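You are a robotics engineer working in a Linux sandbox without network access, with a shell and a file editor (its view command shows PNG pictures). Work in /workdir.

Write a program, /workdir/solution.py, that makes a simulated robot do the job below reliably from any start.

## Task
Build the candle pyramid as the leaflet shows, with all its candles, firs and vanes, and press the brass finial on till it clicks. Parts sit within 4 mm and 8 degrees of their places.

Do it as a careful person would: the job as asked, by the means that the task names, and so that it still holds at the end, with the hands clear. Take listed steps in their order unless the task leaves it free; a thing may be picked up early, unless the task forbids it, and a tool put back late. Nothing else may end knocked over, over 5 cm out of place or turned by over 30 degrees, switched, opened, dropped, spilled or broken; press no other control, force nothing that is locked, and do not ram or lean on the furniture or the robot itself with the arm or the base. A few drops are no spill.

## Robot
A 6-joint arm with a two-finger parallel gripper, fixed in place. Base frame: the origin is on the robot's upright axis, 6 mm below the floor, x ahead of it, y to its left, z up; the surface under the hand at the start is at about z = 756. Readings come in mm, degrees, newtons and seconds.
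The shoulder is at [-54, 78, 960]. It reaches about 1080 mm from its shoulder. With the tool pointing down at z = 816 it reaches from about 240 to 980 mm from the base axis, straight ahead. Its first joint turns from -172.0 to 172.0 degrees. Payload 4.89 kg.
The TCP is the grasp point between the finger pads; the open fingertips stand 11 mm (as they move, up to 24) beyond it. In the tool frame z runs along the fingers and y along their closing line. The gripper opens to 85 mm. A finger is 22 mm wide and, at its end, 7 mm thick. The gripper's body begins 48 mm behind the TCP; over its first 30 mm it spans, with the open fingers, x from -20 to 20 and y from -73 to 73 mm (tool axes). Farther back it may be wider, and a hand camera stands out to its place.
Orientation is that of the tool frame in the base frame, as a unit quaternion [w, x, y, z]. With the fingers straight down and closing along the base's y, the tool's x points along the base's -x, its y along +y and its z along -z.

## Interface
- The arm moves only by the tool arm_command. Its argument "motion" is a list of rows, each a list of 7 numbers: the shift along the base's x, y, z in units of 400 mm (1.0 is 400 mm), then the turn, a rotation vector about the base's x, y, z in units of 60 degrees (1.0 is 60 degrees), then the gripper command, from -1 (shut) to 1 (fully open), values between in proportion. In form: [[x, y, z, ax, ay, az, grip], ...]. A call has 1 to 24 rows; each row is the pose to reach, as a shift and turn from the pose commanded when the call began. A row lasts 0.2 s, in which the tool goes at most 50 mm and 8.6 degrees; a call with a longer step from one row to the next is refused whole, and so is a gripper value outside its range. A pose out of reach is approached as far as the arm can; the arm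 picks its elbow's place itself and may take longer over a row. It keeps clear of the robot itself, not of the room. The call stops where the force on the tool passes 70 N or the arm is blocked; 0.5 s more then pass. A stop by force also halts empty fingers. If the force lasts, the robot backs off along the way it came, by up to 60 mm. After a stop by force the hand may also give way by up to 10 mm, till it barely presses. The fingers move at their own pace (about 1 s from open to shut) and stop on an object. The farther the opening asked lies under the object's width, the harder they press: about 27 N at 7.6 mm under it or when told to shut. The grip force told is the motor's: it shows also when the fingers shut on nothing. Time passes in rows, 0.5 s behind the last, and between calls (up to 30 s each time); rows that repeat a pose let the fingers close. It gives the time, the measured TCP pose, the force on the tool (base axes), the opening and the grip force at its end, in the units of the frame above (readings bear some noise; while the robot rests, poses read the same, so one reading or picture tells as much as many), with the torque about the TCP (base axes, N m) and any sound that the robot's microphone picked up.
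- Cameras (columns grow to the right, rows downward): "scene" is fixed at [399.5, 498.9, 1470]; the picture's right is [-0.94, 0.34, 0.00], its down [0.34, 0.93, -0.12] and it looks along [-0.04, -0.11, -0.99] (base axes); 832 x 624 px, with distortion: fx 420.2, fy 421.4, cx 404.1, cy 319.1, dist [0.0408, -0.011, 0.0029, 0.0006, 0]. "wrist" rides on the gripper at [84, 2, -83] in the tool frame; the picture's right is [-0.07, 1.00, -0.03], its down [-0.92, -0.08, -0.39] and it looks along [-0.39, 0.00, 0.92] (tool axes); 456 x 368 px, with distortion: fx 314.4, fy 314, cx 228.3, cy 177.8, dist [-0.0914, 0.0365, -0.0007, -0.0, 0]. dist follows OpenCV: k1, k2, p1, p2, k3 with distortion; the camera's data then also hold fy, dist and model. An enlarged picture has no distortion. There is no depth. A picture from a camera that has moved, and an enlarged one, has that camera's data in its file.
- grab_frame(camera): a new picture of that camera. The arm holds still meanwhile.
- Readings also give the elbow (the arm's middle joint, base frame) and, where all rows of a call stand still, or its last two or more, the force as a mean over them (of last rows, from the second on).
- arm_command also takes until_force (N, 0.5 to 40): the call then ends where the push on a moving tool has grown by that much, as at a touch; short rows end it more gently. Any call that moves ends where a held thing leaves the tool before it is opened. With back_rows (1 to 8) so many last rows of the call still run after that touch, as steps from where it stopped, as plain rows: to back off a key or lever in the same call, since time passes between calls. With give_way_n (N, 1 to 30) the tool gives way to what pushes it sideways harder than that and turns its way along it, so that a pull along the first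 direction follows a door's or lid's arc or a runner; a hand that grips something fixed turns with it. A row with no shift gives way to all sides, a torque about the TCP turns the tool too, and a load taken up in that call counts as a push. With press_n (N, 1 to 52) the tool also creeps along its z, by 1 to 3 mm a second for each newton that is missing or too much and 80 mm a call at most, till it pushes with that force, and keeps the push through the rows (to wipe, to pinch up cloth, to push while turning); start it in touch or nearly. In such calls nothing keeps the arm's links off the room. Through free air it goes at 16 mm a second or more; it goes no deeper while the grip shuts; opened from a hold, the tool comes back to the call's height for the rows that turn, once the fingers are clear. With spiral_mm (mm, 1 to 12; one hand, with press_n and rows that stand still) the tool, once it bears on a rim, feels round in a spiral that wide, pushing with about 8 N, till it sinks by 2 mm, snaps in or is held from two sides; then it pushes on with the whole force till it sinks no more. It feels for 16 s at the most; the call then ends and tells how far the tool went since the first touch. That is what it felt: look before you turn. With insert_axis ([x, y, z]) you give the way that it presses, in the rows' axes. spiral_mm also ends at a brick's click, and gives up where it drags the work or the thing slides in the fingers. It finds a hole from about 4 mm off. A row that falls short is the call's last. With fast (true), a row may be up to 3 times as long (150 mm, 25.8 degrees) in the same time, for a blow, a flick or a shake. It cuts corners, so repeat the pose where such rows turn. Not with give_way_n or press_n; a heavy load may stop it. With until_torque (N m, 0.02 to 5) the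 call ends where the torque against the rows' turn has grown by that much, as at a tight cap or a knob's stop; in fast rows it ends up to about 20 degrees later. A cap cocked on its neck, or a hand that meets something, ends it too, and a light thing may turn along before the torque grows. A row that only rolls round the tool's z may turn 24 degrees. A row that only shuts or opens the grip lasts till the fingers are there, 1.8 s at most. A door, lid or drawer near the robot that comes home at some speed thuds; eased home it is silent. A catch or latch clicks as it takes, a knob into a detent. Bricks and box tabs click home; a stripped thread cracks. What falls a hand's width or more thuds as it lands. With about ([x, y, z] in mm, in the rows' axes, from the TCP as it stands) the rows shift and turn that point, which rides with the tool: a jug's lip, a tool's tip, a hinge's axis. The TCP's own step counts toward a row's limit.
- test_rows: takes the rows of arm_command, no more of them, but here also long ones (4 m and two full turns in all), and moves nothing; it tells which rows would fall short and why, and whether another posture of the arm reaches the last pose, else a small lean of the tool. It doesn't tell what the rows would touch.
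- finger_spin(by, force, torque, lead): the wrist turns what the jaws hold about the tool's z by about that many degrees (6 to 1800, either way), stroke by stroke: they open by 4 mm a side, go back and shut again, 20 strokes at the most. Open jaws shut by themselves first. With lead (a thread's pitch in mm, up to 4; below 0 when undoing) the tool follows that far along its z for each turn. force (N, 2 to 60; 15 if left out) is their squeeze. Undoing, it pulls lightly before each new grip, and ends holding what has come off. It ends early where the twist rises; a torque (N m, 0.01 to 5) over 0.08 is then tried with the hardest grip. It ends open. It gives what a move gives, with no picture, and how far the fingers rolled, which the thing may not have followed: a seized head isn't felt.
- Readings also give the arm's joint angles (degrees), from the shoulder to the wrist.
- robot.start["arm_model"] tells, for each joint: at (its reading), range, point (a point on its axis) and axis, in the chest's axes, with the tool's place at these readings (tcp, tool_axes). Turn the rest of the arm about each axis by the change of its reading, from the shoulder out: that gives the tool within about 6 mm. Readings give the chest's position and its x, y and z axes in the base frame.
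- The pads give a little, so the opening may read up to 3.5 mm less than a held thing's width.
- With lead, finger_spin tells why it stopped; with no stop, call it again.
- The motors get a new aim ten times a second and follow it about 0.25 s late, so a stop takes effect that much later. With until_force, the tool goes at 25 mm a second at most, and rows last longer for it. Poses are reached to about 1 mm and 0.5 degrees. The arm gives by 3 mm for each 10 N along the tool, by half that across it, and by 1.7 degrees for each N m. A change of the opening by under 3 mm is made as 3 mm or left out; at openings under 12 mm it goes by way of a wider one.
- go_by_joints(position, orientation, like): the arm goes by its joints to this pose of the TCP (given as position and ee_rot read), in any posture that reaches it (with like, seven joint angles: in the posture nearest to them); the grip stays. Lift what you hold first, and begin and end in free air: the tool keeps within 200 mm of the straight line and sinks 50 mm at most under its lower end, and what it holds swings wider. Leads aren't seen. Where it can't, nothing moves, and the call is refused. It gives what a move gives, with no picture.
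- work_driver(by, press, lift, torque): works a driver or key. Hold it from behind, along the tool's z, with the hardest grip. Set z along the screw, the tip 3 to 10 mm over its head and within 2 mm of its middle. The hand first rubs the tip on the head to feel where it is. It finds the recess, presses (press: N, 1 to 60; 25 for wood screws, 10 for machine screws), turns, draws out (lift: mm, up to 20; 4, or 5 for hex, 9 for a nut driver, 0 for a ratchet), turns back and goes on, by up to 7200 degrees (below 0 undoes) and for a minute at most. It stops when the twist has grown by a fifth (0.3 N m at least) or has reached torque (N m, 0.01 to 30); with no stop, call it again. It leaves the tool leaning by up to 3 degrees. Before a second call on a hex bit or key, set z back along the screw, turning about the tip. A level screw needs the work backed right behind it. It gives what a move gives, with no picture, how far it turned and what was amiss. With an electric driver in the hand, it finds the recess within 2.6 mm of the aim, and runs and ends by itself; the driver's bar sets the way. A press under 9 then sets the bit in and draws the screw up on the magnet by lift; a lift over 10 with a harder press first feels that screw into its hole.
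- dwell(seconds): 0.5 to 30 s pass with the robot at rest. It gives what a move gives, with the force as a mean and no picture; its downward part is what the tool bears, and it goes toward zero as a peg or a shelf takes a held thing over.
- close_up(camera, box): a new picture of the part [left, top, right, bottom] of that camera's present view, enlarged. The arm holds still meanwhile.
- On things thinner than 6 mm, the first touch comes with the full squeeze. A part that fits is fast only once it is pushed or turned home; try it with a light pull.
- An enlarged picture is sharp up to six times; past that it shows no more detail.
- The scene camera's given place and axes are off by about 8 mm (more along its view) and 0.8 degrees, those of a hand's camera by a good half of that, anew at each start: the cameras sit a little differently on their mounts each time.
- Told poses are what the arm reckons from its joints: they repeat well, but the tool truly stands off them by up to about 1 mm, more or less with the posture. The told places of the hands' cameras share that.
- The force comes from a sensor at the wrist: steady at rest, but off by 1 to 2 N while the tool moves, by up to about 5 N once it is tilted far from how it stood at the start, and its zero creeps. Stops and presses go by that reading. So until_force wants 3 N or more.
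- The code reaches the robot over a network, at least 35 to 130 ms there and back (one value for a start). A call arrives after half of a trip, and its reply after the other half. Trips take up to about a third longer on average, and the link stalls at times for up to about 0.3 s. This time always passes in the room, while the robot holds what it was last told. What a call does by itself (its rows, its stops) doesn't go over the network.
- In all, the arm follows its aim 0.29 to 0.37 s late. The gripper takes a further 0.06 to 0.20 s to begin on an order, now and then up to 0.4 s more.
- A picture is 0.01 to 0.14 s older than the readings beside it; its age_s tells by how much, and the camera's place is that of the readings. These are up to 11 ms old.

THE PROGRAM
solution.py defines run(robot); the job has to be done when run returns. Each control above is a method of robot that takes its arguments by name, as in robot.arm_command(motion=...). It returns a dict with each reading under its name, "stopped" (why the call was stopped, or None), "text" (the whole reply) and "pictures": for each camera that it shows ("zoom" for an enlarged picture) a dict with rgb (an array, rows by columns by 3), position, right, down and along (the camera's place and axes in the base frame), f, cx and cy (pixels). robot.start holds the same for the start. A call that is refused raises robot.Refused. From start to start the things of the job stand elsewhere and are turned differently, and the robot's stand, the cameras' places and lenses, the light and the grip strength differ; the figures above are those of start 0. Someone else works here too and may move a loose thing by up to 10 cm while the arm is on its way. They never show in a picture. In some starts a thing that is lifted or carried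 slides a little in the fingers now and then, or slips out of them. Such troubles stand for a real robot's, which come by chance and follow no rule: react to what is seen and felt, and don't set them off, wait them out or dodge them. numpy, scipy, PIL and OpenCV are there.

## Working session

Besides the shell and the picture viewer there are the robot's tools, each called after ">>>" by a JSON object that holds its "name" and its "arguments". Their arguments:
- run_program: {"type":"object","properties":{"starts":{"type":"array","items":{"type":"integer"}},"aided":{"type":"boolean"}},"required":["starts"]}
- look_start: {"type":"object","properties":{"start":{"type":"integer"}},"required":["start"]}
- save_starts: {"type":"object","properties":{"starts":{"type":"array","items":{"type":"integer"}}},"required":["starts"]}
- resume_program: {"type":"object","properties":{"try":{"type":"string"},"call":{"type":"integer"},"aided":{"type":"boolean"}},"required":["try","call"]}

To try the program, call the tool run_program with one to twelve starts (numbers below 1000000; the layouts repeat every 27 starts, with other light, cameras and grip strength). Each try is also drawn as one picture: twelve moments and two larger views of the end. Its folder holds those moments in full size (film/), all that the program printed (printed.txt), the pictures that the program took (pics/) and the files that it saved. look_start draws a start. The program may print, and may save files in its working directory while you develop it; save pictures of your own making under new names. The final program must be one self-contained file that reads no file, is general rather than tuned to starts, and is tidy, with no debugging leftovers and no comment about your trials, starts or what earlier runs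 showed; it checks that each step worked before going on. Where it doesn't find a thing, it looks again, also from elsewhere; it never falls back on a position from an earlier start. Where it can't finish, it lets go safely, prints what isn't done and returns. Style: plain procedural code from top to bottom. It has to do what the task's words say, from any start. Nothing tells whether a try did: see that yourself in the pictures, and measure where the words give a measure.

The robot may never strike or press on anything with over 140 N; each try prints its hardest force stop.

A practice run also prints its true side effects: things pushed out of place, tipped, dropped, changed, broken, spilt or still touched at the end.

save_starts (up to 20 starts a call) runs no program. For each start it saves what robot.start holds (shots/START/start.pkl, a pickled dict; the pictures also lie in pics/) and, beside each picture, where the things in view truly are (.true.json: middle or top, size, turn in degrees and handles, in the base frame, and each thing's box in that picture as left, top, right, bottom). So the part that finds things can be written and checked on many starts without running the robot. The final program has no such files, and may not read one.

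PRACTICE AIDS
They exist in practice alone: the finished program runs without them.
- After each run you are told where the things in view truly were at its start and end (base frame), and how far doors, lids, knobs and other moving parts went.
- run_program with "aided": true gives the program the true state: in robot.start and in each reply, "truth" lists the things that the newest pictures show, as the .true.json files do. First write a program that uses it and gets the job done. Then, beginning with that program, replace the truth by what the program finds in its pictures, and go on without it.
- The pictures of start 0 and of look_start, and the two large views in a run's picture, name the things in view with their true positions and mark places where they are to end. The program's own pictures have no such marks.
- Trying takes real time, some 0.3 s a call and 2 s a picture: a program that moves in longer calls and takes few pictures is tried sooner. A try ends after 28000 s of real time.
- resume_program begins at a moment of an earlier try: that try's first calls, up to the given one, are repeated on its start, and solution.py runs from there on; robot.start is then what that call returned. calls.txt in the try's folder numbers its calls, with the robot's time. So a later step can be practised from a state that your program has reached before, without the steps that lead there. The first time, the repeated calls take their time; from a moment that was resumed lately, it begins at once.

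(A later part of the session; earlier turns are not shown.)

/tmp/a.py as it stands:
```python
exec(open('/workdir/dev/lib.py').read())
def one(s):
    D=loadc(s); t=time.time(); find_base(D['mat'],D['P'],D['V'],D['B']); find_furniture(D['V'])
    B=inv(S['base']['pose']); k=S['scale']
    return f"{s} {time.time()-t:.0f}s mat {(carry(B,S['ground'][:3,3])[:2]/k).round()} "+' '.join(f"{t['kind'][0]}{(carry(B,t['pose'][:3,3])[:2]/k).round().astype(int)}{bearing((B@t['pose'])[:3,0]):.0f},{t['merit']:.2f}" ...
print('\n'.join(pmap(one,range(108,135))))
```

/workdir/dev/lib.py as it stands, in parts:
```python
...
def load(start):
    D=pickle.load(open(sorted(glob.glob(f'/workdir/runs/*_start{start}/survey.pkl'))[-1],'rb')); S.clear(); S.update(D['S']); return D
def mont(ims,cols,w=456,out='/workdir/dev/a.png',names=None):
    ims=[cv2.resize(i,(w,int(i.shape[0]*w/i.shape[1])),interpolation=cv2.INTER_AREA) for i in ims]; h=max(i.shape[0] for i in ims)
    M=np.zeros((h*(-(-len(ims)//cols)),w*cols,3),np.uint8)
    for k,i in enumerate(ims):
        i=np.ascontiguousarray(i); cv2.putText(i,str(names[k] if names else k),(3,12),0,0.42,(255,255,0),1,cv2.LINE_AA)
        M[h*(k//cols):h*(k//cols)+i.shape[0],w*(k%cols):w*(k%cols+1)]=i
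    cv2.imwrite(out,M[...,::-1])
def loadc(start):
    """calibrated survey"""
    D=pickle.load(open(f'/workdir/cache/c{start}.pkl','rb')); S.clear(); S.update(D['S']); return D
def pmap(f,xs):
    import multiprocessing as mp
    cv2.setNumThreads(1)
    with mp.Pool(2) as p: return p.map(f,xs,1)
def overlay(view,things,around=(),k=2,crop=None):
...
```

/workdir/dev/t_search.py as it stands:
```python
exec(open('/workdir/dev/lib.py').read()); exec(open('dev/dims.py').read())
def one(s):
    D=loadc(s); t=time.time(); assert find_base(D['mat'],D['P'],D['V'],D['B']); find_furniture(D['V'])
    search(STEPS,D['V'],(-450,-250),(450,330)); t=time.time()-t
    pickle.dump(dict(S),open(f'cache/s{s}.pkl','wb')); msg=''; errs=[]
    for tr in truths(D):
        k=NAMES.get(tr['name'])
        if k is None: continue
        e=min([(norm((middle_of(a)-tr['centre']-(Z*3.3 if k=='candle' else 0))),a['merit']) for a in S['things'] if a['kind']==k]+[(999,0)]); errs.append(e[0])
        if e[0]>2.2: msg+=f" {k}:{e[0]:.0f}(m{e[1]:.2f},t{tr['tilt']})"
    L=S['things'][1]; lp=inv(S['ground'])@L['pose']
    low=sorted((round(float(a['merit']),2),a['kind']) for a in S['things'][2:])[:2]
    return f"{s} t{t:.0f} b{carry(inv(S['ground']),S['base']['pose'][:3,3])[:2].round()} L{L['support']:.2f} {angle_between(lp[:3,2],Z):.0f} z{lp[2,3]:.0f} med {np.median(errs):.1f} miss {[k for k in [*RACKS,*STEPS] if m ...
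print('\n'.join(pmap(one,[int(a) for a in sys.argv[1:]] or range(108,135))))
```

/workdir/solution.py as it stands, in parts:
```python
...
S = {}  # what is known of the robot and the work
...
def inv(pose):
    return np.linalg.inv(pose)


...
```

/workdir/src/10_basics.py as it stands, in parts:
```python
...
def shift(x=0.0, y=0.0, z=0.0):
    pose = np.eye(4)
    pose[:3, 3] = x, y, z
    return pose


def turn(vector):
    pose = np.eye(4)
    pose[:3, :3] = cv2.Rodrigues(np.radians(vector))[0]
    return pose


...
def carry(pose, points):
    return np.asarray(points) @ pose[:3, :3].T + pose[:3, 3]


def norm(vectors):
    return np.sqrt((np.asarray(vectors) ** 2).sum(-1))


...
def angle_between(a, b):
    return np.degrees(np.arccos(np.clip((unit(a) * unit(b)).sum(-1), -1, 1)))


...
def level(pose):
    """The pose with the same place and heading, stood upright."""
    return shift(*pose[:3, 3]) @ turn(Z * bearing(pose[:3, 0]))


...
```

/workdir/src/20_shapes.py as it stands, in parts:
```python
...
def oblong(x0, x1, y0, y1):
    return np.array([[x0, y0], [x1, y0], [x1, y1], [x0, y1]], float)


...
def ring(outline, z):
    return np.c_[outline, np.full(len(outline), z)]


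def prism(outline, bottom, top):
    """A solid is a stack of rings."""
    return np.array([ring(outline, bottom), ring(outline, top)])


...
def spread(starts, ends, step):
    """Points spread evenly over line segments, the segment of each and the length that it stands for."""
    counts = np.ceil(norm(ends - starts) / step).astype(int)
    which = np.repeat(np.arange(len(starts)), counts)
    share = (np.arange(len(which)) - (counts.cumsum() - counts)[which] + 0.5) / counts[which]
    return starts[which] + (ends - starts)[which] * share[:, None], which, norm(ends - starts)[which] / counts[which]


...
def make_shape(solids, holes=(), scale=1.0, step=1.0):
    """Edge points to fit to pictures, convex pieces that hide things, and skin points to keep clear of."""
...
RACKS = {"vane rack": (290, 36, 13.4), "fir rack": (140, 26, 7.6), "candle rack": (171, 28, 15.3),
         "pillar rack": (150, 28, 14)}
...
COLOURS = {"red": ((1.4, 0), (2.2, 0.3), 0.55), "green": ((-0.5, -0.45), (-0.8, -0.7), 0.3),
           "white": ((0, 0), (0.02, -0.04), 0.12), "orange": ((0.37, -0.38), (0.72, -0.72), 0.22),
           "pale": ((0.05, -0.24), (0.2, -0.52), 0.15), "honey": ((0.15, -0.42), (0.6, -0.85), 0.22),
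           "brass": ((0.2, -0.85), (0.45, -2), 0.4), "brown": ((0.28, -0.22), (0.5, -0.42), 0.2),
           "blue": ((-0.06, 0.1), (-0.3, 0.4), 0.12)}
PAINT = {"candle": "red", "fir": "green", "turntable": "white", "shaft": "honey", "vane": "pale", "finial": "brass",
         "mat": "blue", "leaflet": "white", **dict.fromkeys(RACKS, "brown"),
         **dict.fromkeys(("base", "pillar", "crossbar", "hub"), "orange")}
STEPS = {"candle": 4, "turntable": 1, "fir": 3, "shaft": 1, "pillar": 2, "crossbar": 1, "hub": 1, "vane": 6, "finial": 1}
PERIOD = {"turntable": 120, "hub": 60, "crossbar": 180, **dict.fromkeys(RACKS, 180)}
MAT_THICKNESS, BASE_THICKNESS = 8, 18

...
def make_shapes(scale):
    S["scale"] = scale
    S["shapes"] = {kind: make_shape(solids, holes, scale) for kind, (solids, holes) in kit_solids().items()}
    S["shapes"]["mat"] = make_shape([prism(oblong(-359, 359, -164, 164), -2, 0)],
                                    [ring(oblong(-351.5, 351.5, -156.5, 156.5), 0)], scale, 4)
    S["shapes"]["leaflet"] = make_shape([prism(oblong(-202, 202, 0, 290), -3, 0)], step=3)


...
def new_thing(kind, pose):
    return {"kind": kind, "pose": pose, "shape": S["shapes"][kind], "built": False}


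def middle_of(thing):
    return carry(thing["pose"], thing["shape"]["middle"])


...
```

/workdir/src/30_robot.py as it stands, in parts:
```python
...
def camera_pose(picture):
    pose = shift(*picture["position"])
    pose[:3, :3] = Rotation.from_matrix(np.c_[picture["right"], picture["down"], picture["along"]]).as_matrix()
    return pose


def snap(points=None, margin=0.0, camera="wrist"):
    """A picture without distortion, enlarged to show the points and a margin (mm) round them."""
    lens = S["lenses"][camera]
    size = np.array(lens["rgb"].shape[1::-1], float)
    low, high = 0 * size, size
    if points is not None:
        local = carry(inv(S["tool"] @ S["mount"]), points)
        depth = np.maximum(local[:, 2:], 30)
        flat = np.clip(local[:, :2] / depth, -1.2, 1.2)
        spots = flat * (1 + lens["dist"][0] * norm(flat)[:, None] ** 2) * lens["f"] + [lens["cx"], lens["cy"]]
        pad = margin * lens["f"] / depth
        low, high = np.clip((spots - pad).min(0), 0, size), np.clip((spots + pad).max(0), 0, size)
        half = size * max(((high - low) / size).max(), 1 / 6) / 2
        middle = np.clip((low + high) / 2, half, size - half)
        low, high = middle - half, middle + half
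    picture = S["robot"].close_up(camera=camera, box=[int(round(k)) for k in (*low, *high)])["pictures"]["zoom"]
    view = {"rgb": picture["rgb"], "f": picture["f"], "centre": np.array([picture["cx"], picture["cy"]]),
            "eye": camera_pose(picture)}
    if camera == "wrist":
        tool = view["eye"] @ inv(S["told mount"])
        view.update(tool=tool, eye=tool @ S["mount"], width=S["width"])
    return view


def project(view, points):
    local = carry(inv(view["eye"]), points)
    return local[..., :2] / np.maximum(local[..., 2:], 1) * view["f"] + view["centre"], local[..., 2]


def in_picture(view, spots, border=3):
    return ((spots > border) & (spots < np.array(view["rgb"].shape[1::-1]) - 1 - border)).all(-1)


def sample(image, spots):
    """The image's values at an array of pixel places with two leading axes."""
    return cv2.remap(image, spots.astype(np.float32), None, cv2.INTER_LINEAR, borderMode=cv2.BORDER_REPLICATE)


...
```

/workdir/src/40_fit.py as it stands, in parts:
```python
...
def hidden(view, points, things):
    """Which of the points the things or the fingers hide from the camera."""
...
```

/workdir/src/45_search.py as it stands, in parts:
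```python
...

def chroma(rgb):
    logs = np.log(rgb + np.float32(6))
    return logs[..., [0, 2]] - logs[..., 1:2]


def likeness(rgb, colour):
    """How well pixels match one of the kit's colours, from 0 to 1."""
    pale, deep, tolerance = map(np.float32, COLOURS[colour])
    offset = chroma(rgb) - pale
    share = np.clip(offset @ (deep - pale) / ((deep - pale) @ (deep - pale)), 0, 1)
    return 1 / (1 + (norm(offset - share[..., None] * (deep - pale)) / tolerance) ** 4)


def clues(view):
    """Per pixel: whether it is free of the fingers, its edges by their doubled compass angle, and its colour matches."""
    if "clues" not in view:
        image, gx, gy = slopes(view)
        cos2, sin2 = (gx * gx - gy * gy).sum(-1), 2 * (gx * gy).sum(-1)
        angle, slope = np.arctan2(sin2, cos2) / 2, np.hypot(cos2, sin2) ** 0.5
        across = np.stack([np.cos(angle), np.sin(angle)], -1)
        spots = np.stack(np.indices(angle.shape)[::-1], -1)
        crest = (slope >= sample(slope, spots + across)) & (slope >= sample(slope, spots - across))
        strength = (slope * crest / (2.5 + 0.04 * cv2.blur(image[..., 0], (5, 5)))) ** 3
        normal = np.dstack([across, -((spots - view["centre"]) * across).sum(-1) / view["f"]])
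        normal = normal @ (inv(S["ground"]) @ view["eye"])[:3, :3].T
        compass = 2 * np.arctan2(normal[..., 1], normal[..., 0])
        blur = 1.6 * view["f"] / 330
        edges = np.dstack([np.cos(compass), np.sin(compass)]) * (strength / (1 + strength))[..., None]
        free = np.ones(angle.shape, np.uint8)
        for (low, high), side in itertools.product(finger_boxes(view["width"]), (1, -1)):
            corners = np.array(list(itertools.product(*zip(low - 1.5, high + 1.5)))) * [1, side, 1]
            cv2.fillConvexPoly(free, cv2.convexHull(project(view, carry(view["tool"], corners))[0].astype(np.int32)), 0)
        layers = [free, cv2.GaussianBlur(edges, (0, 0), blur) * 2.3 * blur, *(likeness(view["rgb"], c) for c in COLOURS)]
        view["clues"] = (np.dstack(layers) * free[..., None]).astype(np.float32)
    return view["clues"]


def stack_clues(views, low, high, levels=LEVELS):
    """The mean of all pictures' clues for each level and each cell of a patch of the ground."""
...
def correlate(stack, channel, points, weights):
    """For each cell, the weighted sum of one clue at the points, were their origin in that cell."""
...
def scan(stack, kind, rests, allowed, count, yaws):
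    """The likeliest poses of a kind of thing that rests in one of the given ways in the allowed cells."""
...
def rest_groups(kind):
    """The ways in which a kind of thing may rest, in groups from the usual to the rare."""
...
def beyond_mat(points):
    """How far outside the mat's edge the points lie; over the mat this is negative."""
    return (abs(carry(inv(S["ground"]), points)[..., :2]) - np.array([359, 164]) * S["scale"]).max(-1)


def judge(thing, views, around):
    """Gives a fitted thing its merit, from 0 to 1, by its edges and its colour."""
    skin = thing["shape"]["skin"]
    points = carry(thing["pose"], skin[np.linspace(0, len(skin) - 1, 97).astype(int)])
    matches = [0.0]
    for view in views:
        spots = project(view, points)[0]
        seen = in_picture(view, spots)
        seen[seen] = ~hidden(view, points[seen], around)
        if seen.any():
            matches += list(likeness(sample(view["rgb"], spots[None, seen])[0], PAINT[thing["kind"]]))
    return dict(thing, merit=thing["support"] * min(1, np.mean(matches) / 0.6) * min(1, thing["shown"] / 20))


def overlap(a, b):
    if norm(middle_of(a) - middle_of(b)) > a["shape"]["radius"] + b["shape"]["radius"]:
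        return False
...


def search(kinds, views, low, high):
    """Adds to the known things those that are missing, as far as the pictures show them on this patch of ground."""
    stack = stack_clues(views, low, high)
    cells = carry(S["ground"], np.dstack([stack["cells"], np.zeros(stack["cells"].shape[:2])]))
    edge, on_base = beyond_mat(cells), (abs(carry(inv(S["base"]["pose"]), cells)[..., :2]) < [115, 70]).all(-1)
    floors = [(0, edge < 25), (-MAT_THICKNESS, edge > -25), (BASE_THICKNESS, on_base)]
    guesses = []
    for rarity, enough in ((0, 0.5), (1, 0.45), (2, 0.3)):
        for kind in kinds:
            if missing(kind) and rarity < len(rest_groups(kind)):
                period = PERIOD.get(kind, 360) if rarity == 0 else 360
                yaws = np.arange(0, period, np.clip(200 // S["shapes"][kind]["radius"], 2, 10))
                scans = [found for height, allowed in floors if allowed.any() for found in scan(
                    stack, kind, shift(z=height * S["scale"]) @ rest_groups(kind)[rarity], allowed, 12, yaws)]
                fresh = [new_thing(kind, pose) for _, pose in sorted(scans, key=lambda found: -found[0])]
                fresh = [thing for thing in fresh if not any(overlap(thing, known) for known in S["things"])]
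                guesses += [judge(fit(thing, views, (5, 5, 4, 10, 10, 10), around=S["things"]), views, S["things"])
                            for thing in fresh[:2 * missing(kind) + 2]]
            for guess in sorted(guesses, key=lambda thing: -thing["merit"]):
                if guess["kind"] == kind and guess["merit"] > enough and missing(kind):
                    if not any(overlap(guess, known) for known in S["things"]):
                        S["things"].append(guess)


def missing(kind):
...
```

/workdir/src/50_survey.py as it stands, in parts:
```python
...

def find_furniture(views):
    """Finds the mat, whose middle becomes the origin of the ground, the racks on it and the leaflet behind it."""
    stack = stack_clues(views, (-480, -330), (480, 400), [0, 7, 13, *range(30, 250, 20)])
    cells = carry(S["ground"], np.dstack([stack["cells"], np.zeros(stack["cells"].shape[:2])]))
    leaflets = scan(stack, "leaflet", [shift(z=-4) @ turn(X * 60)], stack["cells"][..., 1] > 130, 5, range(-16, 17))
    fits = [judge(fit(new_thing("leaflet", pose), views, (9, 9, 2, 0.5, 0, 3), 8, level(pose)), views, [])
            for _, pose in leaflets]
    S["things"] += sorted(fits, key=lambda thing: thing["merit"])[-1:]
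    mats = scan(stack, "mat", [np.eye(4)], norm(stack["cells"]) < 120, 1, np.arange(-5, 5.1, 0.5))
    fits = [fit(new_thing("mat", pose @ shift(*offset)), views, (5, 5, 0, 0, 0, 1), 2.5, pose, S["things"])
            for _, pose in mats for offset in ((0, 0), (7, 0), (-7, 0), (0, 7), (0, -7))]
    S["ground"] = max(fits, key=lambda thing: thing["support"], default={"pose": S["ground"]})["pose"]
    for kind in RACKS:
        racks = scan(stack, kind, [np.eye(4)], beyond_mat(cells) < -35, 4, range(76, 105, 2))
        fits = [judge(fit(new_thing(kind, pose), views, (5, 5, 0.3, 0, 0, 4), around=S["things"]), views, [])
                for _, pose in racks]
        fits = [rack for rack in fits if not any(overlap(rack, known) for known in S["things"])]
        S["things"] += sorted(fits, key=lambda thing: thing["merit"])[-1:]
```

```bash
cd /workdir && export OMP_NUM_THREADS=1 && python3 - <<'E'
p='src/50_survey.py'; s=open(p).read()
i=s.index('def find_furniture')
s=s[:i]+'''def find_furniture(views):
    """Finds the mat, whose middle becomes the origin of the ground, the racks on it and the leaflet behind it."""
    stack = stack_clues(views, (-480, -330), (480, 400), [0, 7, 13, *range(30, 250, 20)])
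    blue, score = 3 + list(COLOURS).index("blue"), 0
    for side in (-1, 1):
        x, y = np.array(MAT) * S["scale"] - MAT_BORDER + 4 * side
        band = spread(ring(oblong(-x, x, -y, y), 0), np.roll(ring(oblong(-x, x, -y, y), 0), -1, 0), 8)[0]
        score -= correlate(stack, blue, band, np.full(len(band), side))
    score[norm(stack["cells"]) > 110] = -np.inf
    S["ground"] = S["ground"] @ shift(*stack["cells"].reshape(-1, 2)[score.argmax()])
    edge = beyond_mat(carry(stack["frame"], np.dstack([stack["cells"], np.zeros(score.shape)])))
    behind = (edge > 0) & (stack["cells"][..., 1] > 100)
    guesses = [fit(new_thing("leaflet", pose), views, (9, 9, 2, 0.5, 0, 3), 8, level(pose))
               for _, pose in scan(stack, "leaflet", [shift(z=-4) @ turn(X * 60)], behind, 5, range(-16, 17))]
    guesses += [fit(new_thing(kind, pose @ shift(along)), views, (5, 5, 0.3, 0, 0, 4), around=S["things"]) for kind in RACKS
                for _, pose in scan(stack, kind, [np.eye(4)], edge < -35, 4, range(76, 105, 2)) for along in (-7, 0, 7)]
    accept([judge(guess, views, []) for guess in guesses], 0.2)


'''
open(p,'w').write(s)
p='src/45_search.py'; s=open(p).read()
s=s.replace('''            for guess in sorted(guesses, key=lambda thing: -thing["merit"]):
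                if guess["kind"] == kind and guess["merit"] > enough and missing(kind):
                    if not any(overlap(guess, known) for known in S["things"]):
                        S["things"].append(guess)
''','''        accept(guesses, enough)
''')
s=s.replace('''def search(kinds''','''def accept(guesses, enough):
    for guess in sorted(guesses, key=lambda thing: -thing["merit"]):
        if guess["merit"] > enough and missing(guess["kind"]) and not any(overlap(guess, known) for known in S["things"]):
            S["things"].append(guess)


def search(kinds''')
s=s.replace('np.array([359, 164])','np.array(MAT)')
open(p,'w').write(s)
p='src/20_shapes.py'; s=open(p).read()
s=s.replace('''    S["shapes"]["mat"] = make_shape([prism(oblong(-359, 359, -164, 164), -2, 0)],
                                    [ring(oblong(-351.5, 351.5, -156.5, 156.5), 0)], scale, 4)
''','')
s=s.replace('MAT_THICKNESS, BASE_THICKNESS = 8, 18','MAT, MAT_BORDER, MAT_THICKNESS, BASE_THICKNESS = (359, 164), 7, 8, 18').replace('"mat": "blue", ','')
open(p,'w').write(s)
E
sed -i "s/for t in S\['things'\]\[1:\])/for t in sorted(S['things'][1:],key=lambda t:t['kind']))/" /tmp/a.py; python3 /tmp/a.py | cut -c1-150
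```

```text
108 7s mat [ -0. -43.] c[225 -94]90,0.68 f[ 160 -110]90,0.79 l[ -5 150]-0,0.72 p[ 300 -105]90,0.57 v[-221  -45]90,0.67
109 7s mat [ -0. -45.] c[225 -95]90,0.70 f[ 160 -110]90,0.81 l[  6 148]-1,0.66 p[ 300 -105]90,0.67 v[-221  -45]90,0.65
110 7s mat [  0. -45.] c[225 -94]90,0.65 f[ 160 -110]90,0.80 l[ 13 147]-2,0.60 p[ 300 -105]90,0.66 v[-221  -45]90,0.57
111 7s mat [  0. -44.] c[-217   21]90,0.32 f[ 160 -110]90,0.77 l[ 13 146]-0,0.61 p[ 300 -105]90,0.63 v[-221  -45]90,0.62
112 7s mat [  0. -45.] c[225 -95]90,0.69 f[ 160 -110]90,0.83 l[ 53 154]-0,0.49 p[ 300 -105]90,0.66 v[-221  -45]90,0.63
113 7s mat [ -0. -46.] c[225 -94]90,0.66 f[ 160 -110]90,0.71 l[ -7 147]2,0.72 p[ 300 -105]90,0.59 v[-221  -45]90,0.59
114 7s mat [  0. -43.] c[225 -95]90,0.72 f[ 160 -110]90,0.79 l[-24 159]-1,0.83 p[ 300 -105]90,0.69 v[-221  -45]90,0.65
115 6s mat [  0. -45.] c[225 -95]90,0.75 f[ 160 -110]90,0.81 l[ 13 156]-0,0.66 p[ 300 -105]90,0.63 v[-221  -45]90,0.65
116 7s mat [  3. -45.] c[225 -94]90,0.67 f[ 160 -110]90,0.78 l[-29 140]-1,0.53 p[ 300 -105]90,0.50 v[-221  -45]90,0.69
117 7s mat [  0. -44.] c[225 -94]90,0.71 f[ 160 -110]90,0.76 l[  0 149]-3,0.72 p[ 300 -105]90,0.55 v[-221  -45]90,0.69
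118 7s mat [ -0. -45.] c[225 -95]90,0.72 f[ 160 -110]90,0.83 l[ 16 155]0,0.68 p[ 300 -105]90,0.66 v[-221  -45]90,0.62
119 7s mat [  0. -44.] c[225 -95]90,0.64 f[ 160 -110]90,0.73 l[-17 148]-3,0.71 p[ 300 -105]90,0.61 v[-221  -45]90,0.60
120 7s mat [  0. -46.] c[225 -95]90,0.69 f[ 160 -110]90,0.72 l[  4 149]-0,0.68 p[ 300 -105]90,0.62 v[-221  -45]90,0.65
121 7s mat [  0. -46.] c[225 -94]90,0.65 f[ 160 -110]90,0.75 l[-18 152]1,0.56 p[ 300 -105]90,0.65 v[-221  -45]90,0.59
122 6s mat [ -0. -46.] c[225 -95]90,0.72 f[ 160 -110]90,0.76 l[-15 154]2,0.69 p[ 300 -105]90,0.59 v[-221  -45]90,0.65
123 7s mat [ -0. -47.] c[225 -95]90,0.77 f[ 160 -110]90,0.80 l[-13 145]1,0.62 p[ 300 -105]90,0.65 v[-221  -45]90,0.56
124 7s mat [  0. -45.] c[225 -95]90,0.70 f[ 160 -110]90,0.82 l[  7 150]-1,0.63 p[ 300 -105]90,0.66 v[-221  -45]90,0.68
125 7s mat [  3. -47.] c[225 -95]90,0.69 f[ 160 -110]90,0.70 l[ -7 148]-1,0.70 p[ 300 -105]90,0.60 v[-221  -45]90,0.62
126 7s mat [  0. -45.] c[225 -94]90,0.68 f[ 160 -110]90,0.75 l[  4 135]-0,0.71 p[ 300 -105]90,0.61 v[-221  -45]90,0.63
127 7s mat [  0. -45.] c[225 -95]90,0.72 f[ 160 -110]90,0.81 l[ -3 150]0,0.55 p[ 300 -105]90,0.57 v[-221  -45]90,0.68
128 7s mat [ -0. -46.] c[225 -94]90,0.60 f[ 160 -110]90,0.74 l[  3 151]-0,0.65 p[ 300 -105]90,0.53 v[-221  -45]90,0.59
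129 7s mat [  0. -45.] c[225 -95]90,0.66 f[ 160 -110]90,0.81 l[ -4 145]-2,0.74 p[ 300 -105]90,0.64 v[-221  -45]90,0.65
130 7s mat [ -0. -46.] c[225 -94]90,0.64 f[ 160 -110]90,0.74 l[ -2 142]0,0.67 p[ 300 -105]90,0.73 v[-221  -45]90,0.63
131 7s mat [  0. -45.] c[225 -95]90,0.67 f[ 160 -110]90,0.90 l[  0 148]0,0.80 p[ 300 -105]90,0.60 v[-221  -45]90,0.69
132 7s mat [  0. -46.] c[225 -95]90,0.63 f[ 160 -110]90,0.80 l[ 14 149]-1,0.71 p[ 300 -105]90,0.66 v[-221  -45]90,0.63
133 7s mat [  3. -45.] c[225 -95]90,0.64 f[ 160 -110]90,0.81 l[  3 148]0,0.59 p[ 300 -105]90,0.61 v[-221  -45]90,0.63
134 7s mat [  0. -45.] c[225 -95]90,0.68 f[ 160 -110]90,0.82 l[-18 157]1,0.66 p[ 300 -105]90,0.62 v[-221  -45]90,0.60
```

```bash
cd /workdir && export OMP_NUM_THREADS=1 && sed -i 's/edge < -35, 4, range/edge < -35, 9, range/' src/50_survey.py && sed -i 's/((0, 0.5), (1, 0.45), (2, 0.3))/((0, 0.45), (1, 0.4), (2, 0.3))/' src/45_search.py && timeout 575 python3 dev/t_search.py | cut -c1-190
```

```text
108 t38 b[-0. 40.] L0.79 0 z0 med 1.0 miss ['finial'] [(0.42, 'fir'), (0.47, 'pillar')]
109 t25 b[ 0. 42.] L0.81 0 z0 med 0.8 miss ['finial'] [(0.43, 'pillar'), (0.47, 'fir')]
110 t25 b[-0. 42.] L0.80 0 z0 med 0.9 miss [] [(0.42, 'finial'), (0.43, 'fir')]
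111 t33 b[ 0. 42.] L0.77 0 z0 med 1.4 miss [] [(0.39, 'finial'), (0.42, 'fir')] fir:2(m0.46,t0) fir:2(m0.47,t0)
112 t37 b[ 0. 43.] L0.83 0 z0 med 0.6 miss [] [(0.4, 'finial'), (0.45, 'pillar')]
113 t34 b[ 0. 45.] L0.73 61 z-3 med 1.3 miss [] [(0.31, 'finial'), (0.36, 'fir')]
114 t22 b[-0. 40.] L0.83 60 z-2 med 0.8 miss [] [(0.42, 'finial'), (0.44, 'pillar')]
115 t23 b[ 0. 42.] L0.81 0 z-0 med 1.2 miss ['finial'] [(0.43, 'fir'), (0.45, 'fir')]
116 t36 b[-2. 42.] L0.78 0 z0 med 0.8 miss [] [(0.44, 'pillar'), (0.46, 'fir')]
117 t41 b[ 0. 42.] L0.76 0 z0 med 0.4 miss [] [(0.37, 'finial'), (0.41, 'fir')]
118 t23 b[-0. 43.] L0.83 0 z0 med 1.0 miss [] [(0.38, 'finial'), (0.49, 'fir')]
119 t28 b[ 0. 42.] L0.73 0 z0 med 1.0 miss [] [(0.31, 'finial'), (0.41, 'fir')]
120 t29 b[ 0. 42.] L0.72 0 z-0 med 1.0 miss [] [(0.38, 'fir'), (0.42, 'fir')] vane:119(m0.73,t45)
121 t19 b[ 0. 42.] L0.75 0 z0 med 0.7 miss [] [(0.42, 'finial'), (0.53, 'pillar')]
122 t19 b[ 0. 43.] L0.76 0 z0 med 0.8 miss [] [(0.46, 'finial'), (0.47, 'fir')]
123 t26 b[-0. 45.] L0.80 0 z0 med 0.6 miss [] [(0.32, 'finial'), (0.44, 'pillar')]
124 t30 b[-0. 45.] L0.82 0 z1 med 1.0 miss [] [(0.42, 'finial'), (0.42, 'pillar')]
125 t20 b[-3. 45.] L0.70 59 z-3 med 0.7 miss [] [(0.45, 'finial'), (0.46, 'fir')]
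126 t27 b[ 0. 45.] L0.75 0 z0 med 1.8 miss ['finial'] [(0.41, 'pillar'), (0.43, 'pillar')] candle:2(m0.65,t0) pillar:2(m0.43,t0) pillar:2(m0.41,t0) crossbar:2(m0.65,t0) vane:2(m0.67,t3)
127 t21 b[ 0. 42.] L0.81 0 z1 med 0.8 miss [] [(0.37, 'finial'), (0.48, 'pillar')]
128 t54 b[ 0. 42.] L0.74 0 z-0 med 0.9 miss [] [(0.34, 'finial'), (0.38, 'fir')]
129 t35 b[ 0. 43.] L0.81 0 z-0 med 1.2 miss [] [(0.45, 'pillar'), (0.47, 'pillar')]
130 t32 b[ 0. 45.] L0.74 0 z-0 med 1.0 miss [] [(0.35, 'finial'), (0.39, 'fir')]
131 t36 b[ 0. 42.] L0.90 0 z0 med 0.6 miss ['finial'] [(0.43, 'pillar'), (0.48, 'fir')]
132 t22 b[ 0. 45.] L0.80 0 z0 med 1.2 miss [] [(0.36, 'finial'), (0.41, 'fir')]
133 t22 b[-2. 42.] L0.81 0 z0 med 0.7 miss ['finial'] [(0.42, 'fir'), (0.43, 'fir')]
134 t20 b[ 0. 43.] L0.82 0 z-0 med 1.1 miss [] [(0.41, 'finial'), (0.45, 'pillar')]
```

```bash
cd /workdir && export OMP_NUM_THREADS=1 && cat >> dev/lib.py <<'E'
def loads(start):
    D=loadc(start); S.update(pickle.load(open(f'/workdir/cache/s{start}.pkl','rb'))); return D
def best_views(V,t,n):
    ok=[v for v in V if in_picture(v,project(v,middle_of(t)[None])[0],20)[0] and not hidden(v,middle_of(t)[None],[])[0]]
    return sorted(ok,key=lambda v:norm(v['eye'][:3,3]-middle_of(t)))[:n]
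E
cat > /tmp/a.py <<'E'
exec(open('/workdir/dev/lib.py').read())
def one(s):
    D=loads(s); st=stack_clues(D['V'],(-450,-250),(450,330),LEVELS[:10]); out=[]
    sc=[f for h in (0,-8) for f in scan(st,'finial',shift(z=h)@rest_groups('finial')[1],np.ones(st['cells'].shape[:2]),5,range(0,360,10))]
    sc=[f for f in sorted(sc,key=lambda f:-f[0]) if not any(overlap(new_thing('finial',f[1]),k) for k in S['things'] if k['kind']!='finial')][:2]
    for a,p in sc:
        t=judge(fit(new_thing('finial',p),D['V'],(5,5,4,10,10,10)),D['V'],[])
        for v in (best_views(D['V'],t,3)*3)[:3:2]: out.append((overlay(v,[t],k=6,crop=t),f"{s} {a:.2f} s{t['support']:.2f} m{t['merit']:.2f}"))
    return out
R=sum(pmap(one,[108,109,115,126,131,133,113,119]),[])
mont([r[0] for r in R],8,200,names=[r[1] for r in R])
E
python3 /tmp/a.py
```

```text
(no output)
```

View /workdir/dev/a.png

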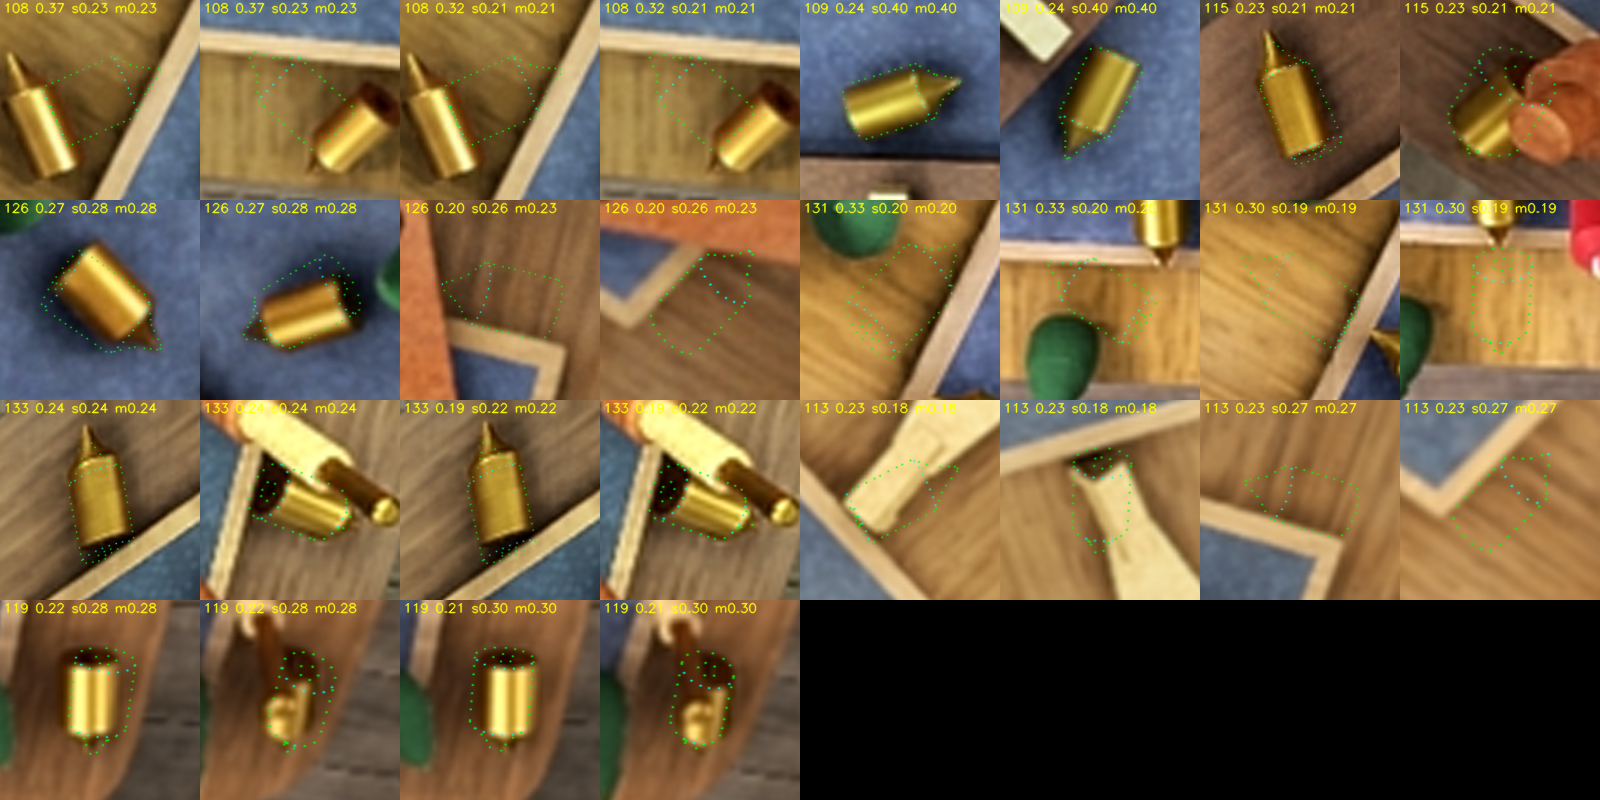

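```bash
cd /workdir && export OMP_NUM_THREADS=1 && cat > /tmp/a.py <<'E'
exec(open('/workdir/dev/lib.py').read())
def glint(view):
    rgb=view['rgb'].astype(np.float32); y=rgb[...,1]-rgb[...,2]
    n=int(view['f']/15)|1
    return cv2.morphologyEx(cv2.GaussianBlur(y,(0,0),1),cv2.MORPH_TOPHAT,np.ones((n,n)))/60, y/130, (y-cv2.medianBlur(np.clip(y,0,255).astype(np.uint8),2*n+1))/40
def one(s):
    D=loads(s)
    for v in D['V']:
        c=clues(v); g=glint(v)
        for k in range(3): c[...,3+k]=np.clip(g[k],0,1)*c[...,0]*(c[...,9] if k!=1 else 1)
    st=stack_clues(D['V'],(-450,-250),(450,250),[8]); m=st['maps'][:,0]
    return [(np.dstack([np.clip(m[k],0,1)*255]*3).astype(np.uint8)[::-1],f'{s} {k}') for k in (3,4,5,9)]
R=sum(pmap(one,[108,113,115,126,131,133]),[])
mont([r[0] for r in R],4,400,names=[r[1] for r in R])
E
python3 /tmp/a.py
```

```text
(no output)
```

View /workdir/dev/a.png

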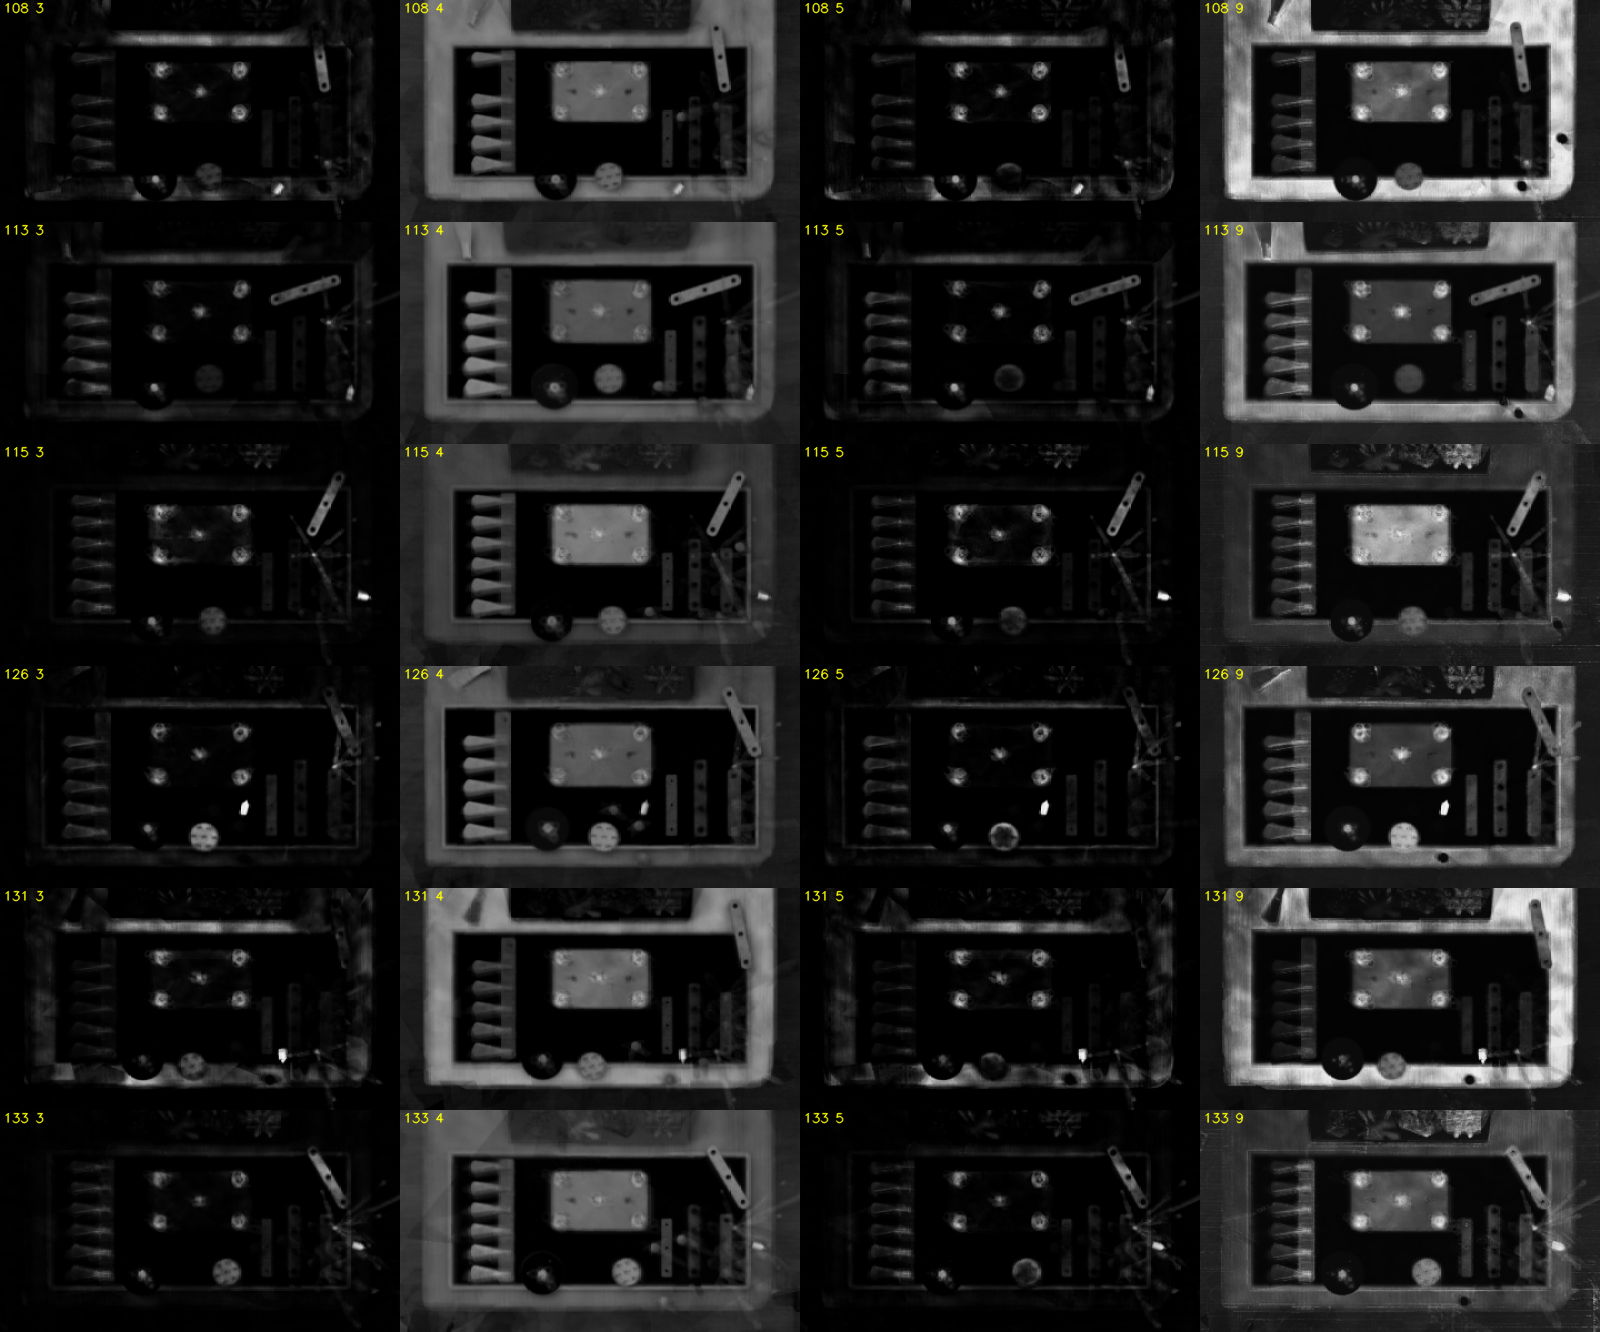

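```bash
cd /workdir && export OMP_NUM_THREADS=1 && python3 - <<'E'
p='src/45_search.py'; s=open(p).read()
i=s.index('def chroma'); j=s.index('def clues')
s=s[:i]+'''def likeness(view, colour):
    """How well each pixel matches one of the kit's colours, from 0 to 1. Brass must also outshine what is round it."""
    if colour not in view:
        pale, deep, tolerance = map(np.float32, COLOURS[colour])
        logs = np.log(view["rgb"] + np.float32(6))
        offset = logs[..., [0, 2]] - logs[..., 1:2] - pale
        share = np.clip(offset @ (deep - pale) / ((deep - pale) @ (deep - pale)), 0, 1)
        match = 1 / (1 + (norm(offset - share[..., None] * (deep - pale)) / tolerance) ** 4)
        if colour == "brass":
            yellow, shrink = cv2.subtract(view["rgb"][..., 1], view["rgb"][..., 2]), view["distance"] / view["f"] / 2.2
            usual = cv2.medianBlur(cv2.resize(yellow, None, fx=shrink, fy=shrink, interpolation=cv2.INTER_AREA), 21)
            match *= np.clip((np.float32(yellow) - cv2.resize(usual, yellow.shape[::-1])) / 35, 0, 1)
        view[colour] = np.uint8(255 * match)
    return view[colour] / np.float32(255)


'''+s[j:]
s=s.replace('likeness(view["rgb"], c)','likeness(view, c)')
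s=s.replace('''list(likeness(sample(view["rgb"], spots[None, seen])[0], PAINT[thing["kind"]]))''','''list(sample(likeness(view, PAINT[thing["kind"]]), spots[None, seen])[0])''')
s=s.replace('''    return dict(thing, merit=thing["support"] * min(1, np.mean(matches) / 0.6) * min(1, thing["shown"] / 20))''','''    edges = thing["support"] / FAINT.get(thing["kind"], 1) * min(1, thing["shown"] / 20)
    return dict(thing, merit=edges * min(1, np.mean(matches) / 0.6))''')
open(p,'w').write(s)
p='src/20_shapes.py'; s=open(p).read()
s=s.replace('STEPS = {','FAINT = {"finial": 0.6, "fir": 0.8, "pillar": 0.8}  # the share of their edges that show\nSTEPS = {')
open(p,'w').write(s)
p='src/30_robot.py'; s=open(p).read()
s=s.replace('low, high = 0 * size, size','low, high, depth = 0 * size, size, 330').replace('"eye": camera_pose(picture)}','"eye": camera_pose(picture), "distance": np.mean(depth)}')
open(p,'w').write(s)
p='dev/lib.py'; s=open(p).read()
s=s.replace("'rb')); S.clear(); S.update(D['S']); return D\ndef pmap","'rb')); S.clear(); S.update(D['S']); [v.update(distance=330) for v in D['V']+D['B']]; return D\ndef pmap")
open(p,'w').write(s)
p='dev/t_search.py'; s=open(p).read()
s=s.replace(""" b{carry(inv(S['ground']),S['base']['pose'][:3,3])[:2].round()} L{L['support']:.2f} {angle_between(lp[:3,2],Z):.0f} z{lp[2,3]:.0f}""","").replace("S['things'][2:]","S['things'][1:]")
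open(p,'w').write(s)
E
timeout 575 python3 dev/t_search.py | cut -c1-130
```

```text
108 t30 med 1.0 miss ['finial'] [(0.52, 'fir'), (0.57, 'pillar rack')]
109 t16 med 0.8 miss [] [(0.48, 'candle'), (0.51, 'candle')]
110 t15 med 0.9 miss [] [(0.54, 'fir'), (0.55, 'pillar')]
111 t20 med 1.4 miss [] [(0.43, 'candle rack'), (0.53, 'fir')] fir:2(m0.57,t0) fir:2(m0.59,t0)
112 t26 med 0.6 miss [] [(0.49, 'leaflet'), (0.56, 'pillar')]
113 t20 med 1.3 miss [] [(0.38, 'finial'), (0.45, 'fir')]
114 t15 med 0.8 miss [] [(0.55, 'pillar'), (0.55, 'shaft')]
115 t18 med 1.2 miss [] [(0.35, 'finial'), (0.54, 'fir')]
116 t27 med 0.8 miss [] [(0.5, 'pillar rack'), (0.53, 'leaflet')]
117 t28 med 0.4 miss [] [(0.52, 'fir'), (0.54, 'finial')]
118 t16 med 1.0 miss [] [(0.6, 'finial'), (0.61, 'fir')]
119 t16 med 1.0 miss [] [(0.45, 'finial'), (0.52, 'fir')]
120 t16 med 1.0 miss [] [(0.46, 'vane'), (0.48, 'fir')] vane:119(m0.73,t45)
121 t15 med 0.7 miss [] [(0.56, 'leaflet'), (0.59, 'vane rack')]
122 t15 med 0.8 miss [] [(0.57, 'vane'), (0.59, 'fir')]
123 t16 med 0.6 miss [] [(0.53, 'vane rack'), (0.55, 'pillar')]
124 t15 med 1.0 miss [] [(0.5, 'fir'), (0.51, 'pillar')]
125 t15 med 0.7 miss [] [(0.57, 'fir'), (0.58, 'pillar')]
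126 t14 med 1.8 miss [] [(0.45, 'finial'), (0.52, 'pillar')] candle:2(m0.65,t0) pillar:2(m0.54,t0) pillar:2(m0.52,t0) crossbar:2(m
127 t15 med 0.8 miss [] [(0.54, 'finial'), (0.54, 'hub')]
128 t27 med 0.9 miss [] [(0.48, 'fir'), (0.49, 'pillar')]
129 t26 med 1.2 miss [] [(0.56, 'pillar'), (0.59, 'pillar')]
130 t17 med 1.0 miss [] [(0.41, 'candle'), (0.49, 'fir')]
131 t25 med 0.6 miss [] [(0.53, 'pillar'), (0.59, 'pillar')]
132 t17 med 1.2 miss [] [(0.36, 'finial'), (0.52, 'fir')]
133 t18 med 0.7 miss [] [(0.37, 'finial'), (0.53, 'fir')]
134 t16 med 1.1 miss [] [(0.56, 'finial'), (0.56, 'shaft')]
```

```bash
cd /workdir && export OMP_NUM_THREADS=1 && cat > /tmp/a.py <<'E'
exec(open('/workdir/dev/lib.py').read())
def one(s):
    D=loads(s); out=[]
    for t in S['things']:
        R=t['pose'][:3,:3]; roll=np.degrees(np.arctan2(R[2,1],R[2,2])); p=carry(inv(S['base']['pose']),t['pose'][:3,3])/S['scale']
        if t['kind']=='finial': out.append((0,overlay(best_views(D['V'],t,1)[0],[t],k=6,crop=t),f"{s} m{t['merit']:.2f} z{p[2]+18:.0f}"))
        if t['kind']=='vane' and (abs(p[0]+215)>4 or abs(p[1]+45)>135): out.append((1,overlay(best_views(D['V'],t,1)[0],[t],k=3,crop=t),f"{s} m{t['merit']:.2f} r{roll:.0f} p{np.degrees(np.arcsin(R[2,0])):.0f}"))
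    return out
R=sorted(sum(pmap(one,range(108,135)),[]),key=lambda r:r[0])
mont([r[1] for r in R],10,175,names=[r[2] for r in R])
E
python3 /tmp/a.py
```

```text
(no output)
```

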